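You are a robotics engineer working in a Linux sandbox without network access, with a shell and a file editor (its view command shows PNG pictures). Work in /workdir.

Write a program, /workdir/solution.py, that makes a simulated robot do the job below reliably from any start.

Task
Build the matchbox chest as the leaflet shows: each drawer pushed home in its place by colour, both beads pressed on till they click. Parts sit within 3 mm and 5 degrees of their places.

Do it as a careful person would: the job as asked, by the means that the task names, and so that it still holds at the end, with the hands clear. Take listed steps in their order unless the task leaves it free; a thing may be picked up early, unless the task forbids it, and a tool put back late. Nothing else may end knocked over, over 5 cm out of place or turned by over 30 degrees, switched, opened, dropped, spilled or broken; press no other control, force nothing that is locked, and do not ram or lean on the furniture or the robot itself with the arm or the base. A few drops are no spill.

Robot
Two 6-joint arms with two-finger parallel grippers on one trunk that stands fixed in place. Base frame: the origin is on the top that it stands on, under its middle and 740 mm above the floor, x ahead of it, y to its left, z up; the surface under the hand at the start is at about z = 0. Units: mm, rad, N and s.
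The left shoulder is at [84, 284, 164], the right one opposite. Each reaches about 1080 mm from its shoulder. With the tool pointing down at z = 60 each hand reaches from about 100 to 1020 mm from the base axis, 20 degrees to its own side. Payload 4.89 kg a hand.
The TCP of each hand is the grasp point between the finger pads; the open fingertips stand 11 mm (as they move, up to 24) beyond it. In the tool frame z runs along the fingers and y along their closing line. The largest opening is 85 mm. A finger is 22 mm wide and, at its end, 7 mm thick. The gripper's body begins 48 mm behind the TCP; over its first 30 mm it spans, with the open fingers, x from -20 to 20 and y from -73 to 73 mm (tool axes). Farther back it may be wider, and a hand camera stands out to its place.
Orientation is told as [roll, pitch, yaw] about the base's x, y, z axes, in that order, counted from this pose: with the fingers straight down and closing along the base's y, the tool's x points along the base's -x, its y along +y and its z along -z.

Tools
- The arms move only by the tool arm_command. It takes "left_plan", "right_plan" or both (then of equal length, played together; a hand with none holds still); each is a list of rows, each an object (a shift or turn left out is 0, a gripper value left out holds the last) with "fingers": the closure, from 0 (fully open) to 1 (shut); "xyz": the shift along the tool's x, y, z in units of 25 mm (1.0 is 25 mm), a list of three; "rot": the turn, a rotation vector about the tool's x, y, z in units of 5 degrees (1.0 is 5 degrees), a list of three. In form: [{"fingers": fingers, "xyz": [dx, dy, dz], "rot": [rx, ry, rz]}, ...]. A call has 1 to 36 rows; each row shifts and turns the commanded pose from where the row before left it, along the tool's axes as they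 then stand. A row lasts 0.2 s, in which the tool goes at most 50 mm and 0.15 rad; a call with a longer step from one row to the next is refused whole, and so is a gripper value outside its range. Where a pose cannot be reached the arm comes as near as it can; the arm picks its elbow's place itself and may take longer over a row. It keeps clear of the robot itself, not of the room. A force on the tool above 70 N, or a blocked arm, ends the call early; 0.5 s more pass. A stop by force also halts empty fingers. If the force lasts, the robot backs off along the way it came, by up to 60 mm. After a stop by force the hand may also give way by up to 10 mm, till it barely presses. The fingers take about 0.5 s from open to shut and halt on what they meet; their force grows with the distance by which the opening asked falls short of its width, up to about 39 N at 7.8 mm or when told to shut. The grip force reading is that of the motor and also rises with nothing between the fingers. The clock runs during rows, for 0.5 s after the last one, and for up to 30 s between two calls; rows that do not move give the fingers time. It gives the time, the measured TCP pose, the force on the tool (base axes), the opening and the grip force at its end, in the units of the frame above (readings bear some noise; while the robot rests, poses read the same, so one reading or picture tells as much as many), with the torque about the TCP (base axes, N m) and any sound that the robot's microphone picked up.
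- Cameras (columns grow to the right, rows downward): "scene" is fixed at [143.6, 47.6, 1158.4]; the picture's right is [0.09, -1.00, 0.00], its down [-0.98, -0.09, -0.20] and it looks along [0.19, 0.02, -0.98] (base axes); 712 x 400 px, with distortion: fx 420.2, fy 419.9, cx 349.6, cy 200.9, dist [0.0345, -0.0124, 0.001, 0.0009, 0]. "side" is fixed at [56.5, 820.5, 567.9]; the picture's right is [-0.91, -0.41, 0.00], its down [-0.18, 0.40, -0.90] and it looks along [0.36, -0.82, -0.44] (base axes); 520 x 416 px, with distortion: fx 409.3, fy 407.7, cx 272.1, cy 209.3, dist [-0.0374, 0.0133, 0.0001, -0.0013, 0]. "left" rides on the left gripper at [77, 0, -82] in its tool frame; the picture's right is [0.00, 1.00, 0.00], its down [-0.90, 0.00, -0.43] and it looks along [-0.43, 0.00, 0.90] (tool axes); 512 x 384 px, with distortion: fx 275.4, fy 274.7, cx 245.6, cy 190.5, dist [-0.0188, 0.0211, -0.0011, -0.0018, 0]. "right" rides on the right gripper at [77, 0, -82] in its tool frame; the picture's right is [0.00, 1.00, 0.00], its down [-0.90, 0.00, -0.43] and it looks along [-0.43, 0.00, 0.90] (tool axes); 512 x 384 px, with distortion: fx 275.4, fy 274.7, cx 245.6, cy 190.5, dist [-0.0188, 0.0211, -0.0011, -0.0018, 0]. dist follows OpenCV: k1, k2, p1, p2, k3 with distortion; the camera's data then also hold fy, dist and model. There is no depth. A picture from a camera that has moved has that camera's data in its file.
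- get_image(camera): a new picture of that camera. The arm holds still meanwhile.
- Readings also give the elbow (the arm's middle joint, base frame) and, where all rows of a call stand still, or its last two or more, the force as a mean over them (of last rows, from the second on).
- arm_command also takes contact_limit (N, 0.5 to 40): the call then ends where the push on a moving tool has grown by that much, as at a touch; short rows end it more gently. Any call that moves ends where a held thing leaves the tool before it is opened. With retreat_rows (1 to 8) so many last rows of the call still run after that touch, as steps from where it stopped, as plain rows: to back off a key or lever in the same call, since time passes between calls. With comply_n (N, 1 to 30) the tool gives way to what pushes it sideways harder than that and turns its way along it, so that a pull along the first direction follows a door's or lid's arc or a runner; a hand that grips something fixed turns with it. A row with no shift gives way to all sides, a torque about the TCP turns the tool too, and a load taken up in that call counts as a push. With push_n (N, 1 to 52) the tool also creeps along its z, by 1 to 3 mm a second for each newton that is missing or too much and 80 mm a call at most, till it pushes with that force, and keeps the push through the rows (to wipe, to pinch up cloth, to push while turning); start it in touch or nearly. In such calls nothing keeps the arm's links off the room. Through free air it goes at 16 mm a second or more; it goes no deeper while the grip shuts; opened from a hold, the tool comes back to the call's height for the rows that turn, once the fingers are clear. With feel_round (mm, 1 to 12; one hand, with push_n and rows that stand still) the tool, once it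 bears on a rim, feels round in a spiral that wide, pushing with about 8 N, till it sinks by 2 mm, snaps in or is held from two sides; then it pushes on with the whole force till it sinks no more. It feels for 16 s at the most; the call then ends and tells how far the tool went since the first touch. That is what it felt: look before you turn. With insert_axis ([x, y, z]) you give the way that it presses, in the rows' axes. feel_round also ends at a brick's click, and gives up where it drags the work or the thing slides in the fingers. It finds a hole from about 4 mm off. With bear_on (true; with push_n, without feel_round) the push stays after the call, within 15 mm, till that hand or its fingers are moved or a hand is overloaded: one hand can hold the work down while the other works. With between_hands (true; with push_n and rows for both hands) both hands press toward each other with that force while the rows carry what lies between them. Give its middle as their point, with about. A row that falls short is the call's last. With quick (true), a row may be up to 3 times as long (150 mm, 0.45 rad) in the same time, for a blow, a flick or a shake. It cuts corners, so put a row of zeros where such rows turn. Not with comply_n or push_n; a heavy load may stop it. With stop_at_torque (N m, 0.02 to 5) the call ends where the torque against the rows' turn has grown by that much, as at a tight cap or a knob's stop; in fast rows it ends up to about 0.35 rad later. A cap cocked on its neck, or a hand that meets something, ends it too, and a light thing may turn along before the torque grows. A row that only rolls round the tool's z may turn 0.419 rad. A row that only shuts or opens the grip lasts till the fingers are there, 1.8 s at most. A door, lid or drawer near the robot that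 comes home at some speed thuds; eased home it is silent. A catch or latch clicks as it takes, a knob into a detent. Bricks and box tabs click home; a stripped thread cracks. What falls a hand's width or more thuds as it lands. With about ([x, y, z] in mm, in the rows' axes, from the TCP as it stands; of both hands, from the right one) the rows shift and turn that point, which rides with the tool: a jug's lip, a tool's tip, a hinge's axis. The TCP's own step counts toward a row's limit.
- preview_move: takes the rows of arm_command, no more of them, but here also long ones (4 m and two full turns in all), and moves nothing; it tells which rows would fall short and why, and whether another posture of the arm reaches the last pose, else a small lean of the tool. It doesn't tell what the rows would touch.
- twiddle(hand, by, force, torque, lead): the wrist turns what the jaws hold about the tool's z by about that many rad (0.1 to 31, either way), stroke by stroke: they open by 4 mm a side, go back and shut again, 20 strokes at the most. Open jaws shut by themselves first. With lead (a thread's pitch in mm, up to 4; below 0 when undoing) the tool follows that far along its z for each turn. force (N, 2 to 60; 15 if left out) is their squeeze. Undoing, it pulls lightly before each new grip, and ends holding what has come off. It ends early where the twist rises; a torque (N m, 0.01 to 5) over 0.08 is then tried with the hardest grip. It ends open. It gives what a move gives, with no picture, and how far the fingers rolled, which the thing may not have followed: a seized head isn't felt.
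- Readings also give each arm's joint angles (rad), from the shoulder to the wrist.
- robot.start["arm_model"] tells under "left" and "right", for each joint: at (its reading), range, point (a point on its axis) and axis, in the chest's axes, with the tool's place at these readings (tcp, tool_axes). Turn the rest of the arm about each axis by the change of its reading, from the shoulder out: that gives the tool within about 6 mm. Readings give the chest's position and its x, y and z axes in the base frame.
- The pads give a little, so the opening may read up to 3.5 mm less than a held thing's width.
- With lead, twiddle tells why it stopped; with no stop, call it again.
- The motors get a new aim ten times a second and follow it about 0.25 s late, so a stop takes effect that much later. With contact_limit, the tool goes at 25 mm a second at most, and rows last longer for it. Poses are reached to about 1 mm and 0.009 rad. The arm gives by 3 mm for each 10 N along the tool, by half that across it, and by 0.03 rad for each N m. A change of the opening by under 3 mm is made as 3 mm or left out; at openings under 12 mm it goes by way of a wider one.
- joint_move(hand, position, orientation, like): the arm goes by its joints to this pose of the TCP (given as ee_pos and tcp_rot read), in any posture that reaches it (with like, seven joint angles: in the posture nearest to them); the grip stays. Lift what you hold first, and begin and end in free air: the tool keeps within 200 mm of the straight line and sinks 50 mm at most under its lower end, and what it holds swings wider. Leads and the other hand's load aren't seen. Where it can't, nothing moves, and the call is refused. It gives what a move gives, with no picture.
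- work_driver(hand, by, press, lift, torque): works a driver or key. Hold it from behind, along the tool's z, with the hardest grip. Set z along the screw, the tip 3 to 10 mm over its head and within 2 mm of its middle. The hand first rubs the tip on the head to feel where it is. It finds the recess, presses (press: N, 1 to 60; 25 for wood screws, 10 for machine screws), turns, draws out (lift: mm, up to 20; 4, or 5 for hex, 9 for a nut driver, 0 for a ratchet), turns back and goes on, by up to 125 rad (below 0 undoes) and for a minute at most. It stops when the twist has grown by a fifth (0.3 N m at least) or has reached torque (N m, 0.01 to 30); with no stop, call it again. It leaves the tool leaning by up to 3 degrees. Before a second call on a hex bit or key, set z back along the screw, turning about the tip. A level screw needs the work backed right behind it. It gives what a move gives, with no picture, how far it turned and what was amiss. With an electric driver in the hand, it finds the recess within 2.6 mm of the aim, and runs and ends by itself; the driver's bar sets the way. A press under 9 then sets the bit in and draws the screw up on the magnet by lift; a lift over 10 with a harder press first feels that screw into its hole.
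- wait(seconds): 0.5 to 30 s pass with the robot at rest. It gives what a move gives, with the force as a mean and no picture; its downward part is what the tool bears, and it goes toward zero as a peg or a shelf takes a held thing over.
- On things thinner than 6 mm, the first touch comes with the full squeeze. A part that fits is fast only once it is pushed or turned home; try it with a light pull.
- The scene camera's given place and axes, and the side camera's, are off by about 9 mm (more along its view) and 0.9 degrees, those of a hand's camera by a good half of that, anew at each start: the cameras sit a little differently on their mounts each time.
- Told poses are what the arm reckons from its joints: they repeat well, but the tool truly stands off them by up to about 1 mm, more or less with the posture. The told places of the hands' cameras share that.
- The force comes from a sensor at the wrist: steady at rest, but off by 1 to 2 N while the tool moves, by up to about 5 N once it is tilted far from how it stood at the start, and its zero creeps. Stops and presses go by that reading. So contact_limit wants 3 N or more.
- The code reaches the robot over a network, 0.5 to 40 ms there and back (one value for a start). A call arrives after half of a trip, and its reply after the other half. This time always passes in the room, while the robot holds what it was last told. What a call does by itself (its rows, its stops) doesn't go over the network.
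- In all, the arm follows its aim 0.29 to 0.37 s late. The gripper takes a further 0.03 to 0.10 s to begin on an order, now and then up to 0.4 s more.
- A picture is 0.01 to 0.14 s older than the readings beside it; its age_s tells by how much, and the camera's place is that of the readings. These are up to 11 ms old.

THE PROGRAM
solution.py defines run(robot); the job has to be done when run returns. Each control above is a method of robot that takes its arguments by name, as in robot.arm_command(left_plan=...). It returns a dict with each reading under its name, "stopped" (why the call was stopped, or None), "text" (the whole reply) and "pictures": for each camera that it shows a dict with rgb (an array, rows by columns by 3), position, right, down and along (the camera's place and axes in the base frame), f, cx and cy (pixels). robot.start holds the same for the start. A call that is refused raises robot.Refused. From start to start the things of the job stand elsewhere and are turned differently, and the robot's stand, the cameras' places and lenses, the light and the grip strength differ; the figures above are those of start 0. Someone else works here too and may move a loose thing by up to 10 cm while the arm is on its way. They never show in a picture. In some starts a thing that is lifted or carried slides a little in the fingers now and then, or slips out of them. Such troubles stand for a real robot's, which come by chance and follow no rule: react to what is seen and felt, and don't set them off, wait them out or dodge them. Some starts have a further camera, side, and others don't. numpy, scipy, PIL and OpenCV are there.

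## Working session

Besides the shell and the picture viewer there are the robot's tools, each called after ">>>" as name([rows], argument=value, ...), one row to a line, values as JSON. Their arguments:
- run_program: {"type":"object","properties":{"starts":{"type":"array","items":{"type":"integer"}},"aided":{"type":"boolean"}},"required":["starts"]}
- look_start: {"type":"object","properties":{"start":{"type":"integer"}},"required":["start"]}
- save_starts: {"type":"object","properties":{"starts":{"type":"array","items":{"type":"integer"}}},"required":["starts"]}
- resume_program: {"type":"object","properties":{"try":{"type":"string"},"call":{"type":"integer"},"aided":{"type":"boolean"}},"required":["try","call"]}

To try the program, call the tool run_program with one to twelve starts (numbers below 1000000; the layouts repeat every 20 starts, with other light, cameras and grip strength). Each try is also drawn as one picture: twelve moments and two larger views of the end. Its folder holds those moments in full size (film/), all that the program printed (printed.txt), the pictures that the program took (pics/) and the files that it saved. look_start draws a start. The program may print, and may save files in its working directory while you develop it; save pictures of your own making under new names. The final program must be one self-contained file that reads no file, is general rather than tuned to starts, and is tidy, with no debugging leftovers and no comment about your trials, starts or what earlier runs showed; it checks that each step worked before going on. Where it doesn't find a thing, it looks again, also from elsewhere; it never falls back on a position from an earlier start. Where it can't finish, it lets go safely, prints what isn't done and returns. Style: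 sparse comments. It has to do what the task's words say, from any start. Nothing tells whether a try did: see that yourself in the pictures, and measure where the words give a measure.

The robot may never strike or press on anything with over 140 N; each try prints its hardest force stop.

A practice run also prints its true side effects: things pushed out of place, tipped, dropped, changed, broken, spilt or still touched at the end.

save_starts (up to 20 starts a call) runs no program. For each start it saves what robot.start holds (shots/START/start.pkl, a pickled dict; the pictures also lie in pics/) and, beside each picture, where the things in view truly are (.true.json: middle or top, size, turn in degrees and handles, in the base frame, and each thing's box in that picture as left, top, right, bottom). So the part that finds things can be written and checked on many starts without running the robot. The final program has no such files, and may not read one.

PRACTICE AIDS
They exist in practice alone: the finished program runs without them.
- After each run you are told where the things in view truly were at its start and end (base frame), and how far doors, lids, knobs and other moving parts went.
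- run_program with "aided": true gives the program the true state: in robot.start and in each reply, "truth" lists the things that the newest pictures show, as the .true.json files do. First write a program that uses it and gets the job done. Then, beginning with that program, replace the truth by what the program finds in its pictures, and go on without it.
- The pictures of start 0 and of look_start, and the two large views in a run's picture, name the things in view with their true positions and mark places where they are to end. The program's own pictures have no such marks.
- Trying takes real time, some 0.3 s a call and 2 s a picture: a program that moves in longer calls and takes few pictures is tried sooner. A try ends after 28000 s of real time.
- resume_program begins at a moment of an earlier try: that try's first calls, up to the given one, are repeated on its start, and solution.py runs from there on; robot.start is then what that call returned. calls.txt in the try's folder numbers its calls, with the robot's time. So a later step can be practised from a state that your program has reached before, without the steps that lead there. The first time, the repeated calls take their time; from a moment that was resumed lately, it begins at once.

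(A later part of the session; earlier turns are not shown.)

>>> run_program(starts=[112,113,114,115,116,117,118,119,120,121,122,123])

```text
start 112: the program ran to its end; ended at 1206 s after 1021 calls; force stops 0; side effects: none; picture: runs/045_start112/film.png
truly, at the start (base frame, mm): chest storey middle [423.0, -27.0, 26.0], turned -91.0 degrees; matchbox drawer middle [390.0, -260.0, 22.0], turned 12.0 degrees; matchbox drawer middle [389.0, -362.0, 22.0], turned -90.0 degrees; chest storey middle [326.0, 75.0, 26.0], turned -90.0 degrees; matchbox drawer middle [425.0, -497.0, 22.0], turned 43.0 degrees; matchbox drawer middle [249.0, -245.0, 22.0], turned -127.0 degrees; chest storey middle [148.0, 117.0, 22.0], turned -133.0 degrees; matchbox drawer middle [269.0, -340.0, 22.0], turned 176.0 degrees; matchbox drawer middle [272.0, -529.0, 22.0], turned 89.0 degrees; chest top middle [342.0, 261.0, 17.0], turned -47.0 degrees; crest middle [234.0, 225.0, 33.0], turned -90.0 degrees; corner bead middle [142.0, -45.0, 9.0], turned -2.0 degrees; corner bead middle [130.0, -168.0, 8.0], turned 149.0 degrees; chest kit leaflet middle [589.0, -120.0, 133.0], turned -90.0 degrees; chest plinth middle [339.0, -120.0, 68.0], turned -90.0 degrees; chest kit board middle [324.0, -120.0, 11.0], turned -90.0 degrees
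truly, at the end (base frame, mm): chest storey middle [340.0, -121.0, 65.0], turned -90.0 degrees; matchbox drawer middle [334.0, -146.0, 64.0], turned -90.0 degrees; matchbox drawer middle [334.0, -95.0, 91.0], turned -90.0 degrees; chest storey middle [340.0, -121.0, 38.0], turned -90.0 degrees; matchbox drawer middle [334.0, -145.0, 91.0], turned -90.0 degrees; matchbox drawer middle [334.0, -95.0, 37.0], turned -90.0 degrees; chest storey middle [340.0, -120.0, 92.0], turned -90.0 degrees; matchbox drawer middle [334.0, -146.0, 37.0], turned -90.0 degrees; matchbox drawer middle [334.0, -96.0, 64.0], turned -90.0 degrees; chest top middle [340.0, -120.0, 110.0], turned -90.0 degrees; crest middle [358.0, -120.0, 126.0], turned -90.0 degrees; corner bead middle [339.0, -178.0, 122.0], turned -44.0 degrees; corner bead middle [339.0, -63.0, 122.0], turned 89.0 degrees; beech block middle [234.0, -695.0, 14.0], turned -90.0 degrees; stain bottle middle [114.0, -682.0, 39.0], turned -90.0 degrees; wax brush middle [119.0, -762.0, 45.0], turned -90.0 degrees
The chest is built.

start 113: the program ran to its end; ended at 1173 s after 943 calls; force stops 0; side effects: none; picture: runs/045_start113/film.png
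truly, at the start (base frame, mm): chest storey middle [474.0, 75.0, 26.0], turned -90.0 degrees; matchbox drawer middle [396.0, -294.0, 22.0], turned -96.0 degrees; matchbox drawer middle [439.0, -362.0, 22.0], turned -90.0 degrees; chest storey middle [376.0, 75.0, 26.0], turned -90.0 degrees; matchbox drawer middle [468.0, -503.0, 22.0], turned 18.0 degrees; matchbox drawer middle [301.0, -286.0, 22.0], turned 123.0 degrees; chest storey middle [212.0, 62.0, 24.0], turned 149.0 degrees; matchbox drawer middle [314.0, -362.0, 22.0], turned -90.0 degrees; matchbox drawer middle [303.0, -493.0, 22.0], turned -97.0 degrees; chest top middle [497.0, 288.0, 17.0], turned -75.0 degrees; crest middle [284.0, 225.0, 33.0], turned -90.0 degrees; corner bead middle [183.0, -166.0, 8.0], turned 15.0 degrees; corner bead middle [237.0, -232.0, 20.0], turned -5.0 degrees; chest kit leaflet middle [642.0, -146.0, 133.0], turned -91.0 degrees; chest plinth middle [389.0, -120.0, 68.0], turned -90.0 degrees; chest kit board middle [374.0, -120.0, 11.0], turned -90.0 degrees
truly, at the end (base frame, mm): chest storey middle [390.0, -120.0, 65.0], turned -90.0 degrees; matchbox drawer middle [384.0, -95.0, 37.0], turned -90.0 degrees; matchbox drawer middle [384.0, -145.0, 37.0], turned -90.0 degrees; chest storey middle [390.0, -120.0, 92.0], turned -90.0 degrees; matchbox drawer middle [384.0, -95.0, 64.0], turned -90.0 degrees; matchbox drawer middle [384.0, -145.0, 64.0], turned -90.0 degrees; chest storey middle [390.0, -120.0, 38.0], turned -90.0 degrees; matchbox drawer middle [383.0, -95.0, 91.0], turned -90.0 degrees; matchbox drawer middle [384.0, -145.0, 91.0], turned -90.0 degrees; chest top middle [390.0, -120.0, 110.0], turned -90.0 degrees; crest middle [408.0, -121.0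, 126.0], turned -90.0 degrees; corner bead middle [389.0, -178.0, 122.0], turned -19.0 degrees; corner bead middle [389.0, -63.0, 122.0], turned -35.0 degrees; beech block middle [284.0, -695.0, 14.0], turned -90.0 degrees; oil bottle middle [97.0, -762.0, 36.0], turned -90.0 degrees; rubbing cork middle [19.0, -682.0, 31.0], turned -90.0 degrees
The chest is built.

start 114: the program ran to its end; ended at 1163 s after 953 calls; force stops 0; side effects: none; picture: runs/045_start114/film.png
truly, at the start (base frame, mm): chest storey middle [494.0, 36.0, 26.0], turned 89.0 degrees; matchbox drawer middle [471.0, -291.0, 22.0], turned 105.0 degrees; matchbox drawer middle [439.0, -362.0, 22.0], turned -90.0 degrees; chest storey middle [402.0, 72.0, 26.0], turned -84.0 degrees; matchbox drawer middle [439.0, -454.0, 22.0], turned -90.0 degrees; matchbox drawer middle [290.0, -223.0, 22.0], turned -90.0 degrees; chest storey middle [217.0, 8.0, 25.0], turned 179.0 degrees; matchbox drawer middle [309.0, -334.0, 22.0], turned 92.0 degrees; matchbox drawer middle [250.0, -493.0, 22.0], turned 9.0 degrees; chest top middle [382.0, 237.0, 17.0], turned -123.0 degrees; crest middle [284.0, 225.0, 33.0], turned -90.0 degrees; corner bead middle [183.0, -122.0, 8.0], turned 134.0 degrees; corner bead middle [182.0, -198.0, 8.0], turned -53.0 degrees; chest kit leaflet middle [639.0, -123.0, 133.0], turned -89.0 degrees; chest plinth middle [389.0, -120.0, 68.0], turned -90.0 degrees; chest kit board middle [374.0, -120.0, 11.0], turned -90.0 degrees
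truly, at the end (base frame, mm): chest storey middle [390.0, -121.0, 92.0], turned -90.0 degrees; matchbox drawer middle [384.0, -145.0, 64.0], turned -90.0 degrees; matchbox drawer middle [384.0, -145.0, 37.0], turned -90.0 degrees; chest storey middle [390.0, -120.0, 65.0], turned -90.0 degrees; matchbox drawer middle [384.0, -95.0, 64.0], turned -90.0 degrees; matchbox drawer middle [384.0, -95.0, 37.0], turned -90.0 degrees; chest storey middle [390.0, -120.0, 38.0], turned -90.0 degrees; matchbox drawer middle [384.0, -96.0, 91.0], turned -90.0 degrees; matchbox drawer middle [384.0, -146.0, 91.0], turned -90.0 degrees; chest top middle [390.0, -121.0, 110.0], turned -90.0 degrees; crest middle [408.0, -120.0, 126.0], turned -90.0 degrees; corner bead middle [389.0, -63.0, 122.0], turned 109.0 degrees; corner bead middle [389.0, -178.0, 122.0], turned -74.0 degrees; beech block middle [284.0, -695.0, 14.0], turned -90.0 degrees; stain bottle middle [164.0, -682.0, 39.0], turned -90.0 degrees; wax brush middle [169.0, -762.0, 45.0], turned -90.0 degrees
The chest is built.

start 115: the program ran to its end; ended at 1196 s after 949 calls; force stops 0; side effects: none; picture: runs/045_start115/film.png
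truly, at the start (base frame, mm): chest storey middle [474.0, 75.0, 26.0], turned -90.0 degrees; matchbox drawer middle [473.0, -210.0, 22.0], turned -155.0 degrees; matchbox drawer middle [414.0, -349.0, 22.0], turned 169.0 degrees; chest storey middle [376.0, 75.0, 26.0], turned -90.0 degrees; matchbox drawer middle [439.0, -454.0, 22.0], turned -90.0 degrees; matchbox drawer middle [326.0, -257.0, 22.0], turned 13.0 degrees; chest storey middle [190.0, 220.0, 14.0], turned 89.0 degrees; matchbox drawer middle [280.0, -373.0, 22.0], turned -145.0 degrees; matchbox drawer middle [325.0, -493.0, 22.0], turned -141.0 degrees; chest top middle [378.0, 260.0, 17.0], turned -34.0 degrees; crest middle [284.0, 225.0, 33.0], turned -90.0 degrees; corner bead middle [229.0, -76.0, 20.0], turned 24.0 degrees; corner bead middle [197.0, -173.0, 8.0], turned 40.0 degrees; chest kit leaflet middle [643.0, -181.0, 133.0], turned -92.0 degrees; chest plinth middle [389.0, -120.0, 68.0], turned -90.0 degrees; chest kit board middle [374.0, -120.0, 11.0], turned -90.0 degrees
truly, at the end (base frame, mm): chest storey middle [390.0, -119.0, 65.0], turned -90.0 degrees; matchbox drawer middle [384.0, -144.0, 64.0], turned -90.0 degrees; matchbox drawer middle [384.0, -144.0, 37.0], turned -90.0 degrees; chest storey middle [390.0, -119.0, 38.0], turned -90.0 degrees; matchbox drawer middle [384.0, -144.0, 91.0], turned -90.0 degrees; matchbox drawer middle [384.0, -94.0, 37.0], turned -90.0 degrees; chest storey middle [390.0, -119.0, 92.0], turned -90.0 degrees; matchbox drawer middle [384.0, -95.0, 91.0], turned -90.0 degrees; matchbox drawer middle [384.0, -94.0, 64.0], turned -90.0 degrees; chest top middle [390.0, -120.0, 110.0], turned -90.0 degrees; crest middle [408.0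, -120.0, 126.0], turned -90.0 degrees; corner bead middle [389.0, -177.0, 122.0], turned -7.0 degrees; corner bead middle [389.0, -62.0, 122.0], turned 10.0 degrees; beech block middle [284.0, -695.0, 14.0], turned -90.0 degrees; stain bottle middle [164.0, -682.0, 39.0], turned -90.0 degrees; burnisher middle [89.0, -682.0, 39.0], turned -90.0 degrees
The chest is built.

start 116: the program ran to its end; ended at 1024 s after 810 calls; force stops 0; side effects: none; picture: runs/045_start116/film.png
truly, at the start (base frame, mm): chest storey middle [474.0, 75.0, 26.0], turned -90.0 degrees; matchbox drawer middle [452.0, -296.0, 22.0], turned 94.0 degrees; matchbox drawer middle [465.0, -382.0, 22.0], turned -122.0 degrees; chest storey middle [362.0, 101.0, 26.0], turned -1.0 degrees; matchbox drawer middle [339.0, -437.0, 22.0], turned -117.0 degrees; matchbox drawer middle [314.0, -270.0, 22.0], turned -90.0 degrees; chest storey middle [165.0, 33.0, 20.0], turned -133.0 degrees; matchbox drawer middle [314.0, -362.0, 22.0], turned -90.0 degrees; matchbox drawer middle [293.0, -530.0, 22.0], turned -120.0 degrees; chest top middle [427.0, 268.0, 17.0], turned 169.0 degrees; crest middle [284.0, 225.0, 33.0], turned -90.0 degrees; corner bead middle [198.0, -71.0, 8.0], turned -161.0 degrees; corner bead middle [270.0, -207.0, 20.0], turned 127.0 degrees; chest kit leaflet middle [639.0, -120.0, 133.0], turned -90.0 degrees; chest plinth middle [389.0, -120.0, 68.0], turned -90.0 degrees; windmill kit board middle [584.0, -120.0, 729.0], turned -90.0 degrees
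truly, at the end (base frame, mm): chest storey middle [390.0, -120.0, 92.0], turned -90.0 degrees; matchbox drawer middle [384.0, -144.0, 64.0], turned -90.0 degrees; matchbox drawer middle [384.0, -94.0, 91.0], turned -90.0 degrees; chest storey middle [390.0, -120.0, 65.0], turned -90.0 degrees; matchbox drawer middle [384.0, -94.0, 64.0], turned -90.0 degrees; matchbox drawer middle [384.0, -94.0, 37.0], turned -90.0 degrees; chest storey middle [390.0, -119.0, 38.0], turned -90.0 degrees; matchbox drawer middle [384.0, -144.0, 37.0], turned -90.0 degrees; matchbox drawer middle [384.0, -145.0, 91.0], turned -90.0 degrees; chest top middle [390.0, -120.0, 110.0], turned -90.0 degrees; crest middle [408.0, -120.0, 126.0], turned -90.0 degrees; corner bead middle [389.0, -177.0, 122.0], turned 167.0 degrees; corner bead middle [389.0, -62.0, 122.0], turned 98.0 degrees; beech block middle [284.0, -695.0, 14.0], turned -90.0 degrees; stain bottle middle [164.0, -682.0, 39.0], turned -90.0 degrees
The chest is built.

start 117: the program ran to its end; ended at 1147 s after 1011 calls; force stops 0; side effects: none; picture: runs/045_start117/film.png
truly, at the start (base frame, mm): chest storey middle [474.0, 125.0, 26.0], turned -90.0 degrees; matchbox drawer middle [384.0, -194.0, 22.0], turned 114.0 degrees; matchbox drawer middle [402.0, -305.0, 22.0], turned 54.0 degrees; chest storey middle [384.0, 123.0, 26.0], turned 86.0 degrees; matchbox drawer middle [395.0, -430.0, 22.0], turned -13.0 degrees; matchbox drawer middle [277.0, -175.0, 22.0], turned 176.0 degrees; chest storey middle [228.0, 77.0, 26.0], turned -67.0 degrees; matchbox drawer middle [233.0, -266.0, 22.0], turned -36.0 degrees; matchbox drawer middle [289.0, -402.0, 22.0], turned 111.0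 degrees; chest top middle [450.0, 363.0, 14.0], turned -163.0 degrees; crest middle [284.0, 275.0, 33.0], turned -90.0 degrees; corner bead middle [201.0, -19.0, 8.0], turned -68.0 degrees; corner bead middle [200.0, -91.0, 8.0], turned 65.0 degrees; chest kit leaflet middle [646.0, -26.0, 133.0], turned -89.0 degrees; chest plinth middle [389.0, -70.0, 68.0], turned -90.0 degrees; chest kit board middle [374.0, -70.0, 11.0], turned -90.0 degrees
truly, at the end (base frame, mm): chest storey middle [390.0, -70.0, 92.0], turned -90.0 degrees; matchbox drawer middle [384.0, -95.0, 64.0], turned -90.0 degrees; matchbox drawer middle [384.0, -95.0, 37.0], turned -90.0 degrees; chest storey middle [390.0, -70.0, 65.0], turned -90.0 degrees; matchbox drawer middle [384.0, -95.0, 91.0], turned -90.0 degrees; matchbox drawer middle [384.0, -45.0, 37.0], turned -90.0 degrees; chest storey middle [390.0, -70.0, 38.0], turned -90.0 degrees; matchbox drawer middle [384.0, -45.0, 91.0], turned -90.0 degrees; matchbox drawer middle [384.0, -45.0, 64.0], turned -90.0 degrees; chest top middle [390.0, -70.0, 110.0], turned -90.0 degrees; crest middle [408.0, -70.0, 126.0], turned -90.0 degrees; corner bead middle [389.0, -128.0, 122.0], turned -105.0 degrees; corner bead middle [389.0, -13.0, 122.0], turned 34.0 degrees; beech block middle [284.0, -645.0, 14.0], turned -90.0 degrees; stain bottle middle [164.0, -632.0, 39.0], turned -90.0 degrees; wax brush middle [169.0, -712.0, 45.0], turned -90.0 degrees
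blue drawer of storey 2: the blue drawer slipped out of the fingers
The chest is built.

start 118: the program ran to its end; ended at 1213 s after 975 calls; force stops 0; side effects: none; picture: runs/045_start118/film.png
truly, at the start (base frame, mm): chest storey middle [474.0, 75.0, 26.0], turned -90.0 degrees; matchbox drawer middle [481.0, -233.0, 22.0], turned 135.0 degrees; matchbox drawer middle [421.0, -385.0, 22.0], turned 80.0 degrees; chest storey middle [376.0, 75.0, 26.0], turned -90.0 degrees; matchbox drawer middle [446.0, -484.0, 22.0], turned -161.0 degrees; matchbox drawer middle [313.0, -253.0, 22.0], turned 134.0 degrees; chest storey middle [162.0, 20.0, 20.0], turned -33.0 degrees; matchbox drawer middle [314.0, -362.0, 22.0], turned -90.0 degrees; matchbox drawer middle [280.0, -463.0, 22.0], turned -156.0 degrees; chest top middle [397.0, 231.0, 17.0], turned -90.0 degrees; crest middle [284.0, 225.0, 33.0], turned -90.0 degrees; corner bead middle [203.0, -84.0, 8.0], turned 62.0 degrees; corner bead middle [165.0, -141.0, 8.0], turned -21.0 degrees; chest kit leaflet middle [646.0, -9.0, 133.0], turned -91.0 degrees; chest plinth middle [389.0, -120.0, 68.0], turned -90.0 degrees; chest kit board middle [374.0, -120.0, 11.0], turned -90.0 degrees
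truly, at the end (base frame, mm): chest storey middle [390.0, -120.0, 92.0], turned -90.0 degrees; matchbox drawer middle [384.0, -95.0, 37.0], turned -90.0 degrees; matchbox drawer middle [384.0, -95.0, 91.0], turned -90.0 degrees; chest storey middle [390.0, -120.0, 65.0], turned -90.0 degrees; matchbox drawer middle [384.0, -95.0, 64.0], turned -90.0 degrees; matchbox drawer middle [383.0, -145.0, 64.0], turned -90.0 degrees; chest storey middle [390.0, -120.0, 38.0], turned -90.0 degrees; matchbox drawer middle [384.0, -145.0, 37.0], turned -90.0 degrees; matchbox drawer middle [383.0, -145.0, 91.0], turned -90.0 degrees; chest top middle [390.0, -120.0, 110.0], turned -90.0 degrees; crest middle [408.0, -119.0, 126.0], turned -90.0 degrees; corner bead middle [389.0, -178.0, 122.0], turned 67.0 degrees; corner bead middle [389.0, -63.0, 122.0], turned -53.0 degrees; beech block middle [284.0, -695.0, 14.0], turned -90.0 degrees; stain bottle middle [164.0, -682.0, 39.0], turned -90.0 degrees; wax brush middle [169.0, -762.0, 45.0], turned -90.0 degrees
The chest is built.

start 119: the program ran to its end; ended at 1180 s after 932 calls; force stops 0; side effects: none; picture: runs/045_start119/film.png
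truly, at the start (base frame, mm): chest storey middle [436.0, 136.0, 26.0], turned -81.0 degrees; matchbox drawer middle [442.0, -190.0, 22.0], turned -170.0 degrees; matchbox drawer middle [376.0, -319.0, 22.0], turned 158.0 degrees; chest storey middle [326.0, 125.0, 26.0], turned -90.0 degrees; matchbox drawer middle [373.0, -416.0, 22.0], turned 126.0 degrees; matchbox drawer middle [275.0, -193.0, 22.0], turned -96.0 degrees; chest storey middle [128.0, 196.0, 21.0], turned 140.0 degrees; matchbox drawer middle [264.0, -355.0, 22.0], turned 162.0 degrees; matchbox drawer middle [273.0, -478.0, 22.0], turned -34.0 degrees; chest top middle [430.0, 297.0, 17.0], turned 161.0 degrees; crest middle [234.0, 275.0, 33.0], turned -90.0 degrees; corner bead middle [182.0, -66.0, 20.0], turned -135.0 degrees; corner bead middle [186.0, -130.0, 20.0], turned -134.0 degrees; chest kit leaflet middle [598.0, -87.0, 133.0], turned -91.0 degrees; chest plinth middle [339.0, -70.0, 68.0], turned -90.0 degrees; chest kit board middle [324.0, -70.0, 11.0], turned -90.0 degrees
truly, at the end (base frame, mm): chest storey middle [340.0, -70.0, 65.0], turned -90.0 degrees; matchbox drawer middle [334.0, -95.0, 64.0], turned -90.0 degrees; matchbox drawer middle [334.0, -45.0, 91.0], turned -90.0 degrees; chest storey middle [340.0, -70.0, 38.0], turned -90.0 degrees; matchbox drawer middle [334.0, -45.0, 64.0], turned -90.0 degrees; matchbox drawer middle [334.0, -46.0, 37.0], turned -90.0 degrees; chest storey middle [340.0, -70.0, 92.0], turned -90.0 degrees; matchbox drawer middle [334.0, -95.0, 37.0], turned -90.0 degrees; matchbox drawer middle [334.0, -95.0, 91.0], turned -90.0 degrees; chest top middle [340.0, -70.0, 110.0], turned -90.0 degrees; crest middle [358.0, -69.0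, 126.0], turned -90.0 degrees; corner bead middle [339.0, -127.0, 122.0], turned 162.0 degrees; corner bead middle [339.0, -12.0, 122.0], turned -163.0 degrees; beech block middle [234.0, -645.0, 14.0], turned -90.0 degrees; stain bottle middle [114.0, -632.0, 39.0], turned -90.0 degrees; match carton middle [629.0, -670.0, 25.0], turned -85.0 degrees
The chest is built.

start 120: the program ran to its end; ended at 757 s after 450 calls; force stops 0; side effects: none; picture: runs/045_start120/film.png
truly, at the start (base frame, mm): chest storey middle [483.0, 49.0, 26.0], turned 107.0 degrees; matchbox drawer middle [464.0, -279.0, 22.0], turned -56.0 degrees; matchbox drawer middle [439.0, -362.0, 22.0], turned -90.0 degrees; chest storey middle [376.0, 75.0, 26.0], turned -90.0 degrees; matchbox drawer middle [390.0, -463.0, 22.0], turned -170.0 degrees; matchbox drawer middle [326.0, -284.0, 22.0], turned -147.0 degrees; chest storey middle [240.0, 102.0, 26.0], turned -75.0 degrees; matchbox drawer middle [314.0, -362.0, 22.0], turned -90.0 degrees; matchbox drawer middle [286.0, -448.0, 22.0], turned 144.0 degrees; chest top middle [462.0, 228.0, 17.0], turned -23.0 degrees; crest middle [284.0, 225.0, 33.0], turned -90.0 degrees; corner bead middle [254.0, -15.0, 20.0], turned -165.0 degrees; corner bead middle [195.0, -88.0, 8.0], turned -40.0 degrees; chest kit leaflet middle [642.0, -137.0, 133.0], turned -91.0 degrees; chest plinth middle [389.0, -120.0, 68.0], turned -90.0 degrees; chest kit board middle [374.0, -120.0, 11.0], turned -90.0 degrees
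truly, at the end (base frame, mm): chest storey middle [483.0, 49.0, 26.0], turned 107.0 degrees; matchbox drawer middle [464.0, -279.0, 22.0], turned -56.0 degrees; matchbox drawer middle [439.0, -362.0, 22.0], turned -90.0 degrees; chest storey middle [376.0, 75.0, 26.0], turned -90.0 degrees; matchbox drawer middle [390.0, -463.0, 22.0], turned -170.0 degrees; matchbox drawer middle [326.0, -284.0, 22.0], turned -147.0 degrees; chest storey middle [240.0, 102.0, 26.0], turned -75.0 degrees; matchbox drawer middle [314.0, -362.0, 22.0], turned -90.0 degrees; matchbox drawer middle [286.0, -448.0, 22.0], turned 144.0 degrees; chest top middle [462.0, 228.0, 17.0], turned -23.0 degrees; crest middle [284.0, 225.0, 33.0], turned -90.0 degrees; corner bead middle [254.0, -15.0, 20.0], turned -165.0 degrees; corner bead middle [195.0, -88.0, 8.0], turned -40.0 degrees; beech block middle [284.0, -695.0, 14.0], turned -90.0 degrees; stain bottle middle [164.0, -682.0, 39.0], turned -90.0 degrees; oil bottle middle [97.0, -762.0, 36.0], turned -90.0 degrees
storey 1: the storey is out of reach
storey 1: a storey is not to be seen
Not done: storey 1, storey 2, storey 3, top, left bead, right bead, crest, blue drawer of storey 1, green drawer of storey 1, red drawer of storey 2, blue drawer of storey 2, green drawer of storey 3, red drawer of storey 3.

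start 121: the program ran to its end; ended at 1068 s after 814 calls; force stops 0; side effects: none; picture: runs/045_start121/film.png
truly, at the start (base frame, mm): chest storey middle [493.0, 41.0, 26.0], turned 93.0 degrees; matchbox drawer middle [476.0, -288.0, 22.0], turned -156.0 degrees; matchbox drawer middle [439.0, -362.0, 22.0], turned -90.0 degrees; chest storey middle [376.0, 75.0, 26.0], turned -90.0 degrees; matchbox drawer middle [409.0, -427.0, 22.0], turned 95.0 degrees; matchbox drawer middle [314.0, -270.0, 22.0], turned -90.0 degrees; chest storey middle [248.0, 40.0, 26.0], turned 38.0 degrees; matchbox drawer middle [315.0, -386.0, 22.0], turned 88.0 degrees; matchbox drawer middle [340.0, -520.0, 22.0], turned 77.0 degrees; chest top middle [391.0, 260.0, 17.0], turned -88.0 degrees; crest middle [284.0, 225.0, 33.0], turned -90.0 degrees; corner bead middle [190.0, -124.0, 8.0], turned -82.0 degrees; corner bead middle [293.0, -197.0, 20.0], turned -65.0 degrees; chest kit leaflet middle [646.0, -113.0, 133.0], turned -91.0 degrees; chest plinth middle [389.0, -120.0, 68.0], turned -90.0 degrees; chest kit board middle [374.0, -120.0, 11.0], turned -90.0 degrees
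truly, at the end (base frame, mm): chest storey middle [390.0, -120.0, 92.0], turned -90.0 degrees; matchbox drawer middle [384.0, -145.0, 64.0], turned -90.0 degrees; matchbox drawer middle [384.0, -95.0, 91.0], turned -90.0 degrees; chest storey middle [390.0, -120.0, 38.0], turned -90.0 degrees; matchbox drawer middle [384.0, -145.0, 91.0], turned -90.0 degrees; matchbox drawer middle [384.0, -95.0, 37.0], turned -90.0 degrees; chest storey middle [390.0, -120.0, 65.0], turned -90.0 degrees; matchbox drawer middle [384.0, -145.0, 37.0], turned -90.0 degrees; matchbox drawer middle [384.0, -95.0, 64.0], turned -90.0 degrees; chest top middle [390.0, -120.0, 110.0], turned -90.0 degrees; crest middle [408.0, -121.0, 126.0], turned -90.0 degrees; corner bead middle [389.0, -177.0, 122.0], turned -112.0 degrees; corner bead middle [389.0, -62.0, 122.0], turned -96.0 degrees; beech block middle [284.0, -695.0, 14.0], turned -90.0 degrees; stain bottle middle [164.0, -682.0, 39.0], turned -90.0 degrees; wax brush middle [169.0, -762.0, 45.0], turned -90.0 degrees
The chest is built.

start 122: the program ran to its end; ended at 1066 s after 894 calls; force stops 0; side effects: none; picture: runs/045_start122/film.png
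truly, at the start (base frame, mm): chest storey middle [474.0, 75.0, 26.0], turned -90.0 degrees; matchbox drawer middle [487.0, -244.0, 22.0], turned -173.0 degrees; matchbox drawer middle [442.0, -420.0, 22.0], turned 142.0 degrees; chest storey middle [354.0, 87.0, 26.0], turned -32.0 degrees; matchbox drawer middle [456.0, -509.0, 22.0], turned 88.0 degrees; matchbox drawer middle [325.0, -255.0, 22.0], turned -101.0 degrees; chest storey middle [177.0, 92.0, 21.0], turned 0.0 degrees; matchbox drawer middle [292.0, -337.0, 22.0], turned 139.0 degrees; matchbox drawer middle [253.0, -457.0, 22.0], turned -89.0 degrees; chest top middle [482.0, 292.0, 17.0], turned -164.0 degrees; crest middle [284.0, 225.0, 33.0], turned -90.0 degrees; corner bead middle [189.0, -72.0, 8.0], turned -11.0 degrees; corner bead middle [203.0, -190.0, 8.0], turned 89.0 degrees; chest kit leaflet middle [642.0, -93.0, 133.0], turned -90.0 degrees; chest plinth middle [389.0, -120.0, 68.0], turned -90.0 degrees; windmill kit board middle [584.0, -120.0, 729.0], turned -90.0 degrees
truly, at the end (base frame, mm): chest storey middle [390.0, -121.0, 92.0], turned -90.0 degrees; matchbox drawer middle [384.0, -146.0, 64.0], turned -90.0 degrees; matchbox drawer middle [384.0, -96.0, 91.0], turned -90.0 degrees; chest storey middle [390.0, -121.0, 65.0], turned -90.0 degrees; matchbox drawer middle [384.0, -95.0, 64.0], turned -90.0 degrees; matchbox drawer middle [384.0, -96.0, 37.0], turned -90.0 degrees; chest storey middle [390.0, -121.0, 38.0], turned -90.0 degrees; matchbox drawer middle [384.0, -146.0, 37.0], turned -90.0 degrees; matchbox drawer middle [384.0, -146.0, 91.0], turned -90.0 degrees; chest top middle [390.0, -121.0, 110.0], turned -90.0 degrees; crest middle [408.0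, -120.0, 126.0], turned -90.0 degrees; corner bead middle [389.0, -178.0, 122.0], turned -70.0 degrees; corner bead middle [389.0, -63.0, 122.0], turned 89.0 degrees; beech block middle [284.0, -695.0, 14.0], turned -90.0 degrees; stain bottle middle [164.0, -682.0, 39.0], turned -90.0 degrees; wax brush middle [169.0, -762.0, 45.0], turned -90.0 degrees
The chest is built.

start 123: the program ran to its end; ended at 1038 s after 807 calls; force stops 0; side effects: none; picture: runs/045_start123/film.png
truly, at the start (base frame, mm): chest storey middle [474.0, 75.0, 26.0], turned -90.0 degrees; matchbox drawer middle [422.0, -270.0, 22.0], turned -113.0 degrees; matchbox drawer middle [467.0, -378.0, 22.0], turned -172.0 degrees; chest storey middle [351.0, 59.0, 26.0], turned 163.0 degrees; matchbox drawer middle [376.0, -529.0, 22.0], turned 149.0 degrees; matchbox drawer middle [288.0, -234.0, 22.0], turned 14.0 degrees; chest storey middle [190.0, 107.0, 22.0], turned -152.0 degrees; matchbox drawer middle [314.0, -362.0, 22.0], turned -90.0 degrees; matchbox drawer middle [293.0, -490.0, 22.0], turned 2.0 degrees; chest top middle [421.0, 283.0, 17.0], turned 65.0 degrees; crest middle [284.0, 225.0, 33.0], turned -90.0 degrees; corner bead middle [187.0, -93.0, 8.0], turned 94.0 degrees; corner bead middle [244.0, -174.0, 20.0], turned -4.0 degrees; chest kit leaflet middle [639.0, -120.0, 133.0], turned -90.0 degrees; chest plinth middle [389.0, -120.0, 68.0], turned -90.0 degrees; chest kit board middle [374.0, -120.0, 11.0], turned -90.0 degrees
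truly, at the end (base frame, mm): chest storey middle [390.0, -121.0, 92.0], turned -90.0 degrees; matchbox drawer middle [384.0, -146.0, 64.0], turned -90.0 degrees; matchbox drawer middle [384.0, -96.0, 91.0], turned -90.0 degrees; chest storey middle [390.0, -121.0, 65.0], turned -90.0 degrees; matchbox drawer middle [384.0, -146.0, 91.0], turned -90.0 degrees; matchbox drawer middle [384.0, -95.0, 37.0], turned -90.0 degrees; chest storey middle [390.0, -121.0, 38.0], turned -90.0 degrees; matchbox drawer middle [384.0, -146.0, 37.0], turned -90.0 degrees; matchbox drawer middle [384.0, -96.0, 64.0], turned -90.0 degrees; chest top middle [390.0, -121.0, 110.0], turned -90.0 degrees; crest middle [408.0, -121.0, 126.0], turned -90.0 degrees; corner bead middle [389.0, -63.0, 122.0], turned -134.0 degrees; corner bead middle [389.0, -178.0, 122.0], turned -33.0 degrees; beech block middle [284.0, -695.0, 14.0], turned -90.0 degrees; stain bottle middle [164.0, -682.0, 39.0], turned -90.0 degrees; wax brush middle [169.0, -762.0, 45.0], turned -90.0 degrees
The chest is built.
```

View /workdir/runs/045_start120/film.png

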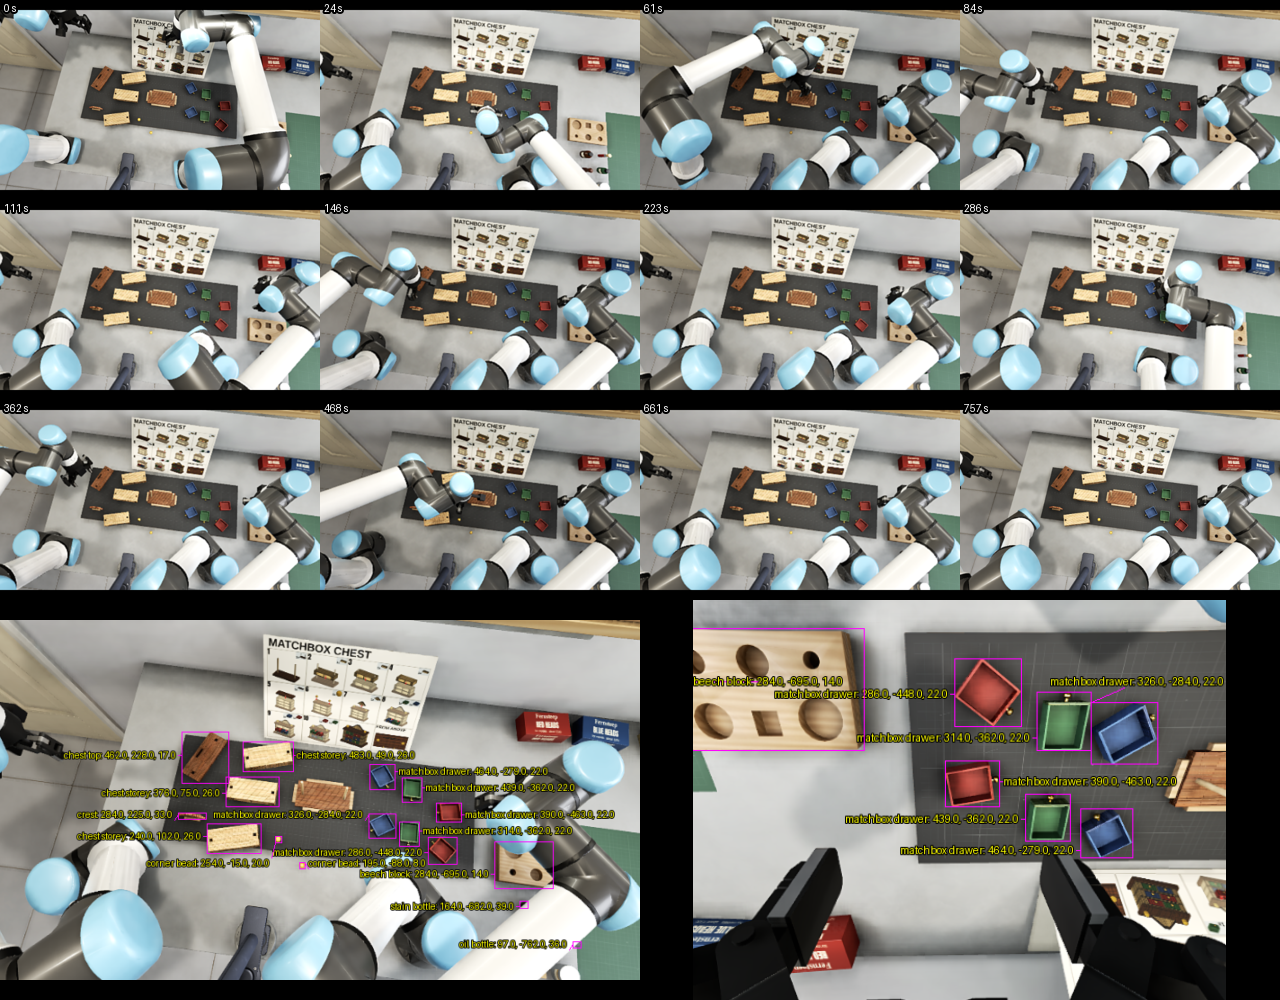

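```bash
cd /workdir && ls runs/045_start120 runs/045_start120/pics | head -30; ls runs/045_start120/pics | wc -l; head -c 3000 runs/045_start120/calls.txt; cat src/d_world.py
```

```text
runs/045_start120:
calls.txt
film
film.png
pics
printed.txt
solution.py

runs/045_start120/pics:
000_left.json
000_left.png
000_right.json
000_right.png
000_scene.json
000_scene.png
000_side.json
000_side.png
008_right.json
008_right.png
012_right.json
012_right.png
015_right.json
015_right.png
019_right.json
019_right.png
022_right.json
022_right.png
026_right.json
026_right.png
029_right.json
268
1 1.8 s arm_command
2 3.6 s arm_command
3 3.7 s preview_move
4 6.5 s arm_command
5 6.5 s preview_move
6 9.1 s arm_command
7 9.1 s get_image
8 9.2 s preview_move
9 11.9 s arm_command
10 12.0 s get_image
11 12.0 s preview_move
12 15.6 s arm_command
13 15.6 s get_image
14 15.6 s preview_move
15 17.6 s arm_command
16 17.6 s get_image
17 17.6 s preview_move
18 20.8 s arm_command
19 20.8 s get_image
20 20.8 s preview_move
21 24.2 s arm_command
22 24.2 s get_image
23 24.2 s preview_move
24 26.9 s arm_command
25 26.9 s get_image
26 26.9 s preview_move
27 29.3 s arm_command
28 29.3 s get_image
29 29.3 s preview_move
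30 32.7 s arm_command
31 32.7 s get_image
32 32.7 s preview_move
33 35.7 s arm_command
34 35.7 s get_image
35 35.7 s preview_move
36 38.3 s arm_command
37 38.3 s get_image
38 38.4 s preview_move
39 42.0 s arm_command
40 42.0 s get_image
41 44.3 s preview_move
42 46.3 s arm_command
43 46.3 s preview_move
44 49.3 s arm_command
45 49.3 s get_image
46 49.3 s preview_move
47 52.1 s arm_command
48 52.1 s get_image
49 52.1 s preview_move
50 55.7 s arm_command
51 55.7 s get_image
52 55.8 s preview_move
53 57.8 s arm_command
54 57.8 s get_image
55 57.8 s preview_move
56 61.0 s arm_command
57 61.0 s get_image
58 61.0 s preview_move
59 64.4 s arm_command
60 64.4 s get_image
61 64.4 s preview_move
62 67.0 s arm_command
63 67.0 s get_image
64 67.0 s preview_move
65 69.4 s arm_command
66 69.4 s get_image
67 69.5 s preview_move
68 72.8 s arm_command
69 72.8 s get_image
70 72.9 s preview_move
71 75.9 s arm_command
72 75.9 s get_image
73 75.9 s preview_move
74 78.5 s arm_command
75 78.5 s get_image
76 78.5 s preview_move
77 82.1 s arm_command
78 82.1 s get_image
79 84.5 s preview_move
80 86.1 s arm_command
81 86.1 s get_image
82 86.1 s preview_move
83 89.7 s arm_command
84 89.7 s get_image
85 89.8 s preview_move
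86 95.6 s arm_command
87 95.6 s get_image
88 95.6 s preview_move
89 99.4 s arm_command
90 99.4 s preview_move
91 101.2 s arm_command
92 101.2 s get_image
93 101.3 s preview_move
94 104.8 s arm_command
95 104.9 s get_image
96 104.9 s preview_move
97 110.7 s arm_command
98 110.7 s get_image
99 124.6 s preview_move
100 128.4 s arm_command
101 128.5 s preview_move
102 131.4 s arm_command
103 131.4 s get_image
104 131.5 s preview_move
105 135.1 s arm_command
106 135.1 s get_image
107 135.1 s preview_move
108 138.5 s arm_command
109 138.5 s get_image
110 138.6 s preview_move
111 146.2 s arm_command
112 146.2 s get_image
113 146.3 s preview_move
114 149.9 s arm_command
115 149.9 s get_image
116 149.9 s preview_move
117 153.5 s arm_command
118 153.5 s get_image
119 153.6 s preview_move
120 157.2 s arm_command
121 157.2 s get_image
122 157.2 s preview_move
123 165.0 s arm_command
124 165.8 s arm_command
125 165.8 s get_image
126 165.9 s preview_move
127 170.1 s arm_command
128 170.1 s preview_move
129 172.9 s arm_command
130 172.9 s get_image
131 172.9 s preview_move
132 176.5 s arm_command
133 176.5 s get_image
134 176.6 s preview_move
135 180.0 s arm_command


# ---------------------------------------------------------------- what stands where

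BASES = {"left": np.array([60.0, 420.0]), "right": np.array([60.0, -420.0])}
TRUNK = Shape([(solid, None) for solid in (lathe([(53, 0), (53, 92)]), box((-60, 79), 29, (87, 115)),
                                           box((-30, 45), 32, (0, 700)))], step=50)
PEDESTAL = Shape([(lathe([(78, 0), (78, 240)]), None)], step=50)
BOARD = Shape([(box((-165, 135), 420, (-BOARD_TOP, 0)), None)], step=50)  # these about the plinth
CRADLE = Shape([(box(45, 82, (0, 9)), None)], step=50)
STAND = Shape([(box(10, 22.5, (0, 8)), None)], step=50)
STAND_PLACE = shift(-105, 345)
BESIDE_BOARD = Shape([(box((-175, -35), (-700, -495), (-12, 18)), None),
                      (box((-400, -190), (-700, -530), (-12, 85)), None)], step=50)
WALL_AND_SHELF = Shape([(box((340, 700), 1500, (-12, 900)), None), (box((20, 340), 1500, (660, 900)), None)], step=500)
LEAFLET_WIDTH = 420.0
TOUCHY = 1.3  # a hand may come this much nearer to the board or the table than to other things


def separation(points, things, limit=30.0):
    """Distance from the points to the things, if under the limit."""
    least, low, high = limit, points.min(0) - limit, points.max(0) + limit
    for thing in things:
        corners = apply(thing.T, thing.shape.corners)
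        first, last = corners.min(0), corners.max(0)
        if (first < high).all() and (last > low).all():
            near = apply(inv(thing.T), points[((points > first - limit) & (points < last + limit)).all(1)])
            for solid in thing.shape.solids if len(near) else ():
                least = min(least, solid.distance(near).min() + TOUCHY * (thing.shape is BOARD))
    return least


class World:
    def __init__(self):
        self.plinth = Part("plinth", PLINTH, "brown")
        self.storeys = [Part("storey", STOREY, "wood") for _ in LEAFLET_ROWS]
        self.top = Part("top", TOP, "brown")
        self.crest = Part("crest", CREST, "warm")
        self.beads = [Part("bead", BEAD, "yellow") for _ in range(2)]
        self.drawers = [Part(f"{colour} drawer", DRAWER, colour) for row in LEAFLET_ROWS for colour in row]
        self.loose = [*self.storeys, self.top, *self.drawers, *self.beads, self.crest]
        self.robot = [Part("trunk", TRUNK, None, shift())]
        self.robot += [Part("arm", PEDESTAL, None, shift(*place)) for place in BASES.values()]
        self.fixed = []
        self.board = self.stand = self.leaflet = None

    def lay_out(self, cloud):
        """Place the board about the plinth, and the leaflet by the points seen behind it."""
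        plinth = self.plinth
        if plinth.T[0, 0] < 0:
            plinth.T = plinth.T @ turn("z", 180)
        plinth.placed = True
        self.board = shift(*plinth.T[:2, 3], BOARD_TOP) @ turn("z", heading(plinth.T))
        self.stand = Part("stand", STAND, None, self.board @ STAND_PLACE)
        back = plinth.T[0, 3] + 140
        cloud = cloud[(cloud[:, 0] > back) & (cloud[:, 0] < back + 190) & (cloud[:, 2] > 25) & (cloud[:, 2] < 260)]
        self.cloud = cloud  #DEV
        b, c, a, span = 0, 0, back + 10, self.board[1, 3] + np.array([-90, 90])
        if len(cloud) > 100:
            plane = least_squares(lambda x: cloud[:, 1:] @ x[:2] + x[2] - cloud[:, 0], [0, 0.5, a],
                                  loss="cauchy", f_scale=2)
            (b, c, a), span = plane.x, cloud[abs(plane.fun) < np.median(abs(plane.fun)) + 3, 1]
        ends = (*span, span.max() - LEAFLET_WIDTH, span.min() + LEAFLET_WIDTH)
        wedge = Solid([(a + b * y + c * z + deep, y, z) for y in (min(ends), max(ends))
                       for deep, z in ((-3.5, 0), (-3.5, 280), (200, 0))])
        self.leaflet = Part("leaflet", Shape([(wedge, None)], step=50), None, shift())
        self.fixed = [Part("board", shape, None, self.board) for shape in (BOARD, CRADLE, BESIDE_BOARD, WALL_AND_SHELF)]
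        self.fixed += [self.stand, self.leaflet]

    def others(self, part=None):
        return [other for other in (self.plinth, *self.loose) if other is not part and other.T is not None]

    def stack(self):
        return [part for part in self.others() if part.placed and part.shape in (PLINTH, STOREY, TOP)]

    def covered(self, part, points, margin=0.0):
        """Which points lie over or under the part's body."""
        level = np.concatenate([points[..., :2], np.full_like(points[..., :1], part.middle[2])], -1)
        return part.shape.solids[0].distance(apply(inv(part.T), level)) < margin

    def ground(self, points, others):
        """Height of what a thing would rest on at these points."""
        if self.board is None:
            return np.full(points.shape[:-1], BOARD_TOP)
        height = BOARD_TOP * self.covered(self.fixed[0], points)
        for other in others:
            if other.shape in (PLINTH, STOREY, TOP):
                top = apply(other.T, other.shape.solids[0].corners)[:, 2].max()
                height = np.maximum(height, top * self.covered(other, points, 0 if other.shape is PLINTH else -4))
        return height

    def open_ground(self, points, wide):
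        """Which points lie where a part may be: on or by the board, or on the table round it."""
        if self.board is None:
            return (abs(points[..., 1]) < 300) & (points[..., 0] < 560)
        x, y, _ = np.moveaxis(apply(inv(self.board), points), -1, 0)
        if not wide:
            return (abs(y) < 465) & (x < 190)
        return (abs(y) < 490) & (x < 240) & (self.leaflet.shape.solids[0].distance(points + 10 * Z) > 0)

    def rest(self, shape, xy, turned, others=()):
        """Pose of the shape when it lies at xy, turned so; over a step it tips."""
        T = shift(*xy) @ turned @ shift(*-shape.middle)
        points = apply(T, shape.skin)
        ground = self.ground(points, others)
        lift, tip = (ground - points[:, 2]).max(), np.zeros(3)
        if np.ptp(ground) > 0 and shape is not BEAD:
            levers = np.c_[np.ones(len(points)), points[:, :2] - xy]
            bounds = [(None, None), (-0.4, 0.4), (-0.4, 0.4)]
            lift, a, b = linprog([1, 0, 0], -levers, points[:, 2] - ground, bounds=bounds).x
            tip = np.array([b, -a, 0])
        return pose((*xy, lift), Rotation.from_rotvec(tip).as_matrix()) @ turned @ shift(*-shape.middle)

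    def best_of(self, part, guesses, views, give=(8, 8, 3, 5, 5, 10)):
        """Fit the part from each guess; give the best score and its pose."""
        others = self.others(part)
        spot = apply(guesses[0], [part.shape.middle])
        views = [v for v in views if v.project(spot)[1][0] and not v.hidden(spot)[0]]
        views = sorted(views, key=lambda v: norm(v.eye[:3, 3] - spot))[:7]
        trials = []
        for guess in guesses:
            if part.shape is BEAD:
                T, share = fit_bead(part, guess, views, others)
            else:
                T, share = fit(part, guess, views, others, (7, 3, 1.5), give)
            upside_down = part.shape in (DRAWER, STOREY, TOP) and T[2, 2] < -0.5
            trials.append((share + 0.2 * evidence(part, T, views, others) - 0.15 * upside_down, T))
        dbg('best', part.name, sorted([round(t[0], 2) for t in trials])[::-1][:4])  #DEV
        return max(trials, key=lambda trial: trial[0])

    def leaning(self, part, views):
        """Guesses at how the part leans on or by the chest: the poses in which it fills its colour's silhouettes."""
        shape, weights = part.shape, {}
        for view in (view for view in views if view.project(self.plinth.middle)[1]):
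            weights[view] = weight = 2 * ramp(view.signal(part.colour)[::4, ::4], 12, 35) - 1
            weight *= cv2.resize(view.open_sky(), weight.shape[::-1])
            for other in self.others(part):
                if other.shape is STOREY or other.colour == part.colour:
                    known = view.silhouette(apply(other.T, other.shape.solids[0].corners)) > 0
                    weight[known] = np.clip(weight[known], 0, other.colour != part.colour)

        def at(x, spin=0):
            return self.board @ shift(*x[:3]) @ turn("yxz", x[3:]) @ turn("z", spin) @ shift(*-shape.middle)

        def mismatch(x):
            corners = apply(at(x), shape.corners)
            return -sum((view.silhouette(corners) * weight).sum() for view, weight in weights.items())

        bounds = [(-140, 170), (-240, 240), (0, 130), (-90, 90), (-90, 90), (-180, 180)]
        for seed in range(5 if weights else 0):
            x = differential_evolution(mismatch, bounds, maxiter=100, popsize=12, polish=False, seed=seed).x
            yield [at(x), at(x, 180)]

    def find(self, part, views, tumbled=False):
        """Search the views for the part; sets its pose, or None."""
        part.T, cell, others, shape = None, 2.5, self.others(part), part.shape
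        if shape is CREST:
            score, T = self.best_of(part, [self.board @ STAND_PLACE @ shift(z=1)], views, (2, 2, 1, 2, 2, 2))
            if score > 0.35:
                part.T = T
                return True
        cells = np.moveaxis(np.mgrid[60:700:cell, -760:640:cell, :1], 0, -1)[:, :, 0]
        supports = others if tumbled else ()
        ground = self.ground(cells, supports)
        free = self.open_ground(cells, tumbled)
        for other in others:
            if other.colour == part.colour or shape is CREST and not other.placed:
                free &= ~self.covered(other, cells, 4)
        places = []
        for turns in shape.rests if tumbled and shape is not BEAD else shape.rests[:1]:
            body = apply(turns[0], shape.solids[0].corners - shape.middle)
            cells[..., 2] = ground - apply(turns[0], shape.corners - shape.middle)[:, 2].min()
            share = plan_view(part.colour, views, cells) * free
            places += [(cells[i, j, :2], yaw, turns) for i, j, yaw in footprints(share, body[:, :2], cell)[:3]]
        best = 0.4 if shape is DRAWER else 0.5
        leaning = self.leaning(part, views) if tumbled and shape in (STOREY, TOP) else ()
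        for nudge in ((0, 0), (6, 0), (-6, 0), (0, 6), (0, -6)):
            lying = ([self.rest(shape, xy + nudge, turn("z", yaw) @ turned, supports) for turned in turns]
                     for xy, yaw, turns in places)
            for guesses in chain(lying, leaning):
                score, T = self.best_of(part, guesses, views)
                middle = apply(T, [shape.middle])
                in_chest = shape in (STOREY, TOP) and separation(middle, self.stack()) < 2
                if score > best and not in_chest and all(norm(middle - other.middle) > 12 for other in others):
                    best, part.T = score + 0.05, T
                if best > 0.75:
                    break
            if part.T is not None:
                return True
        return False
```

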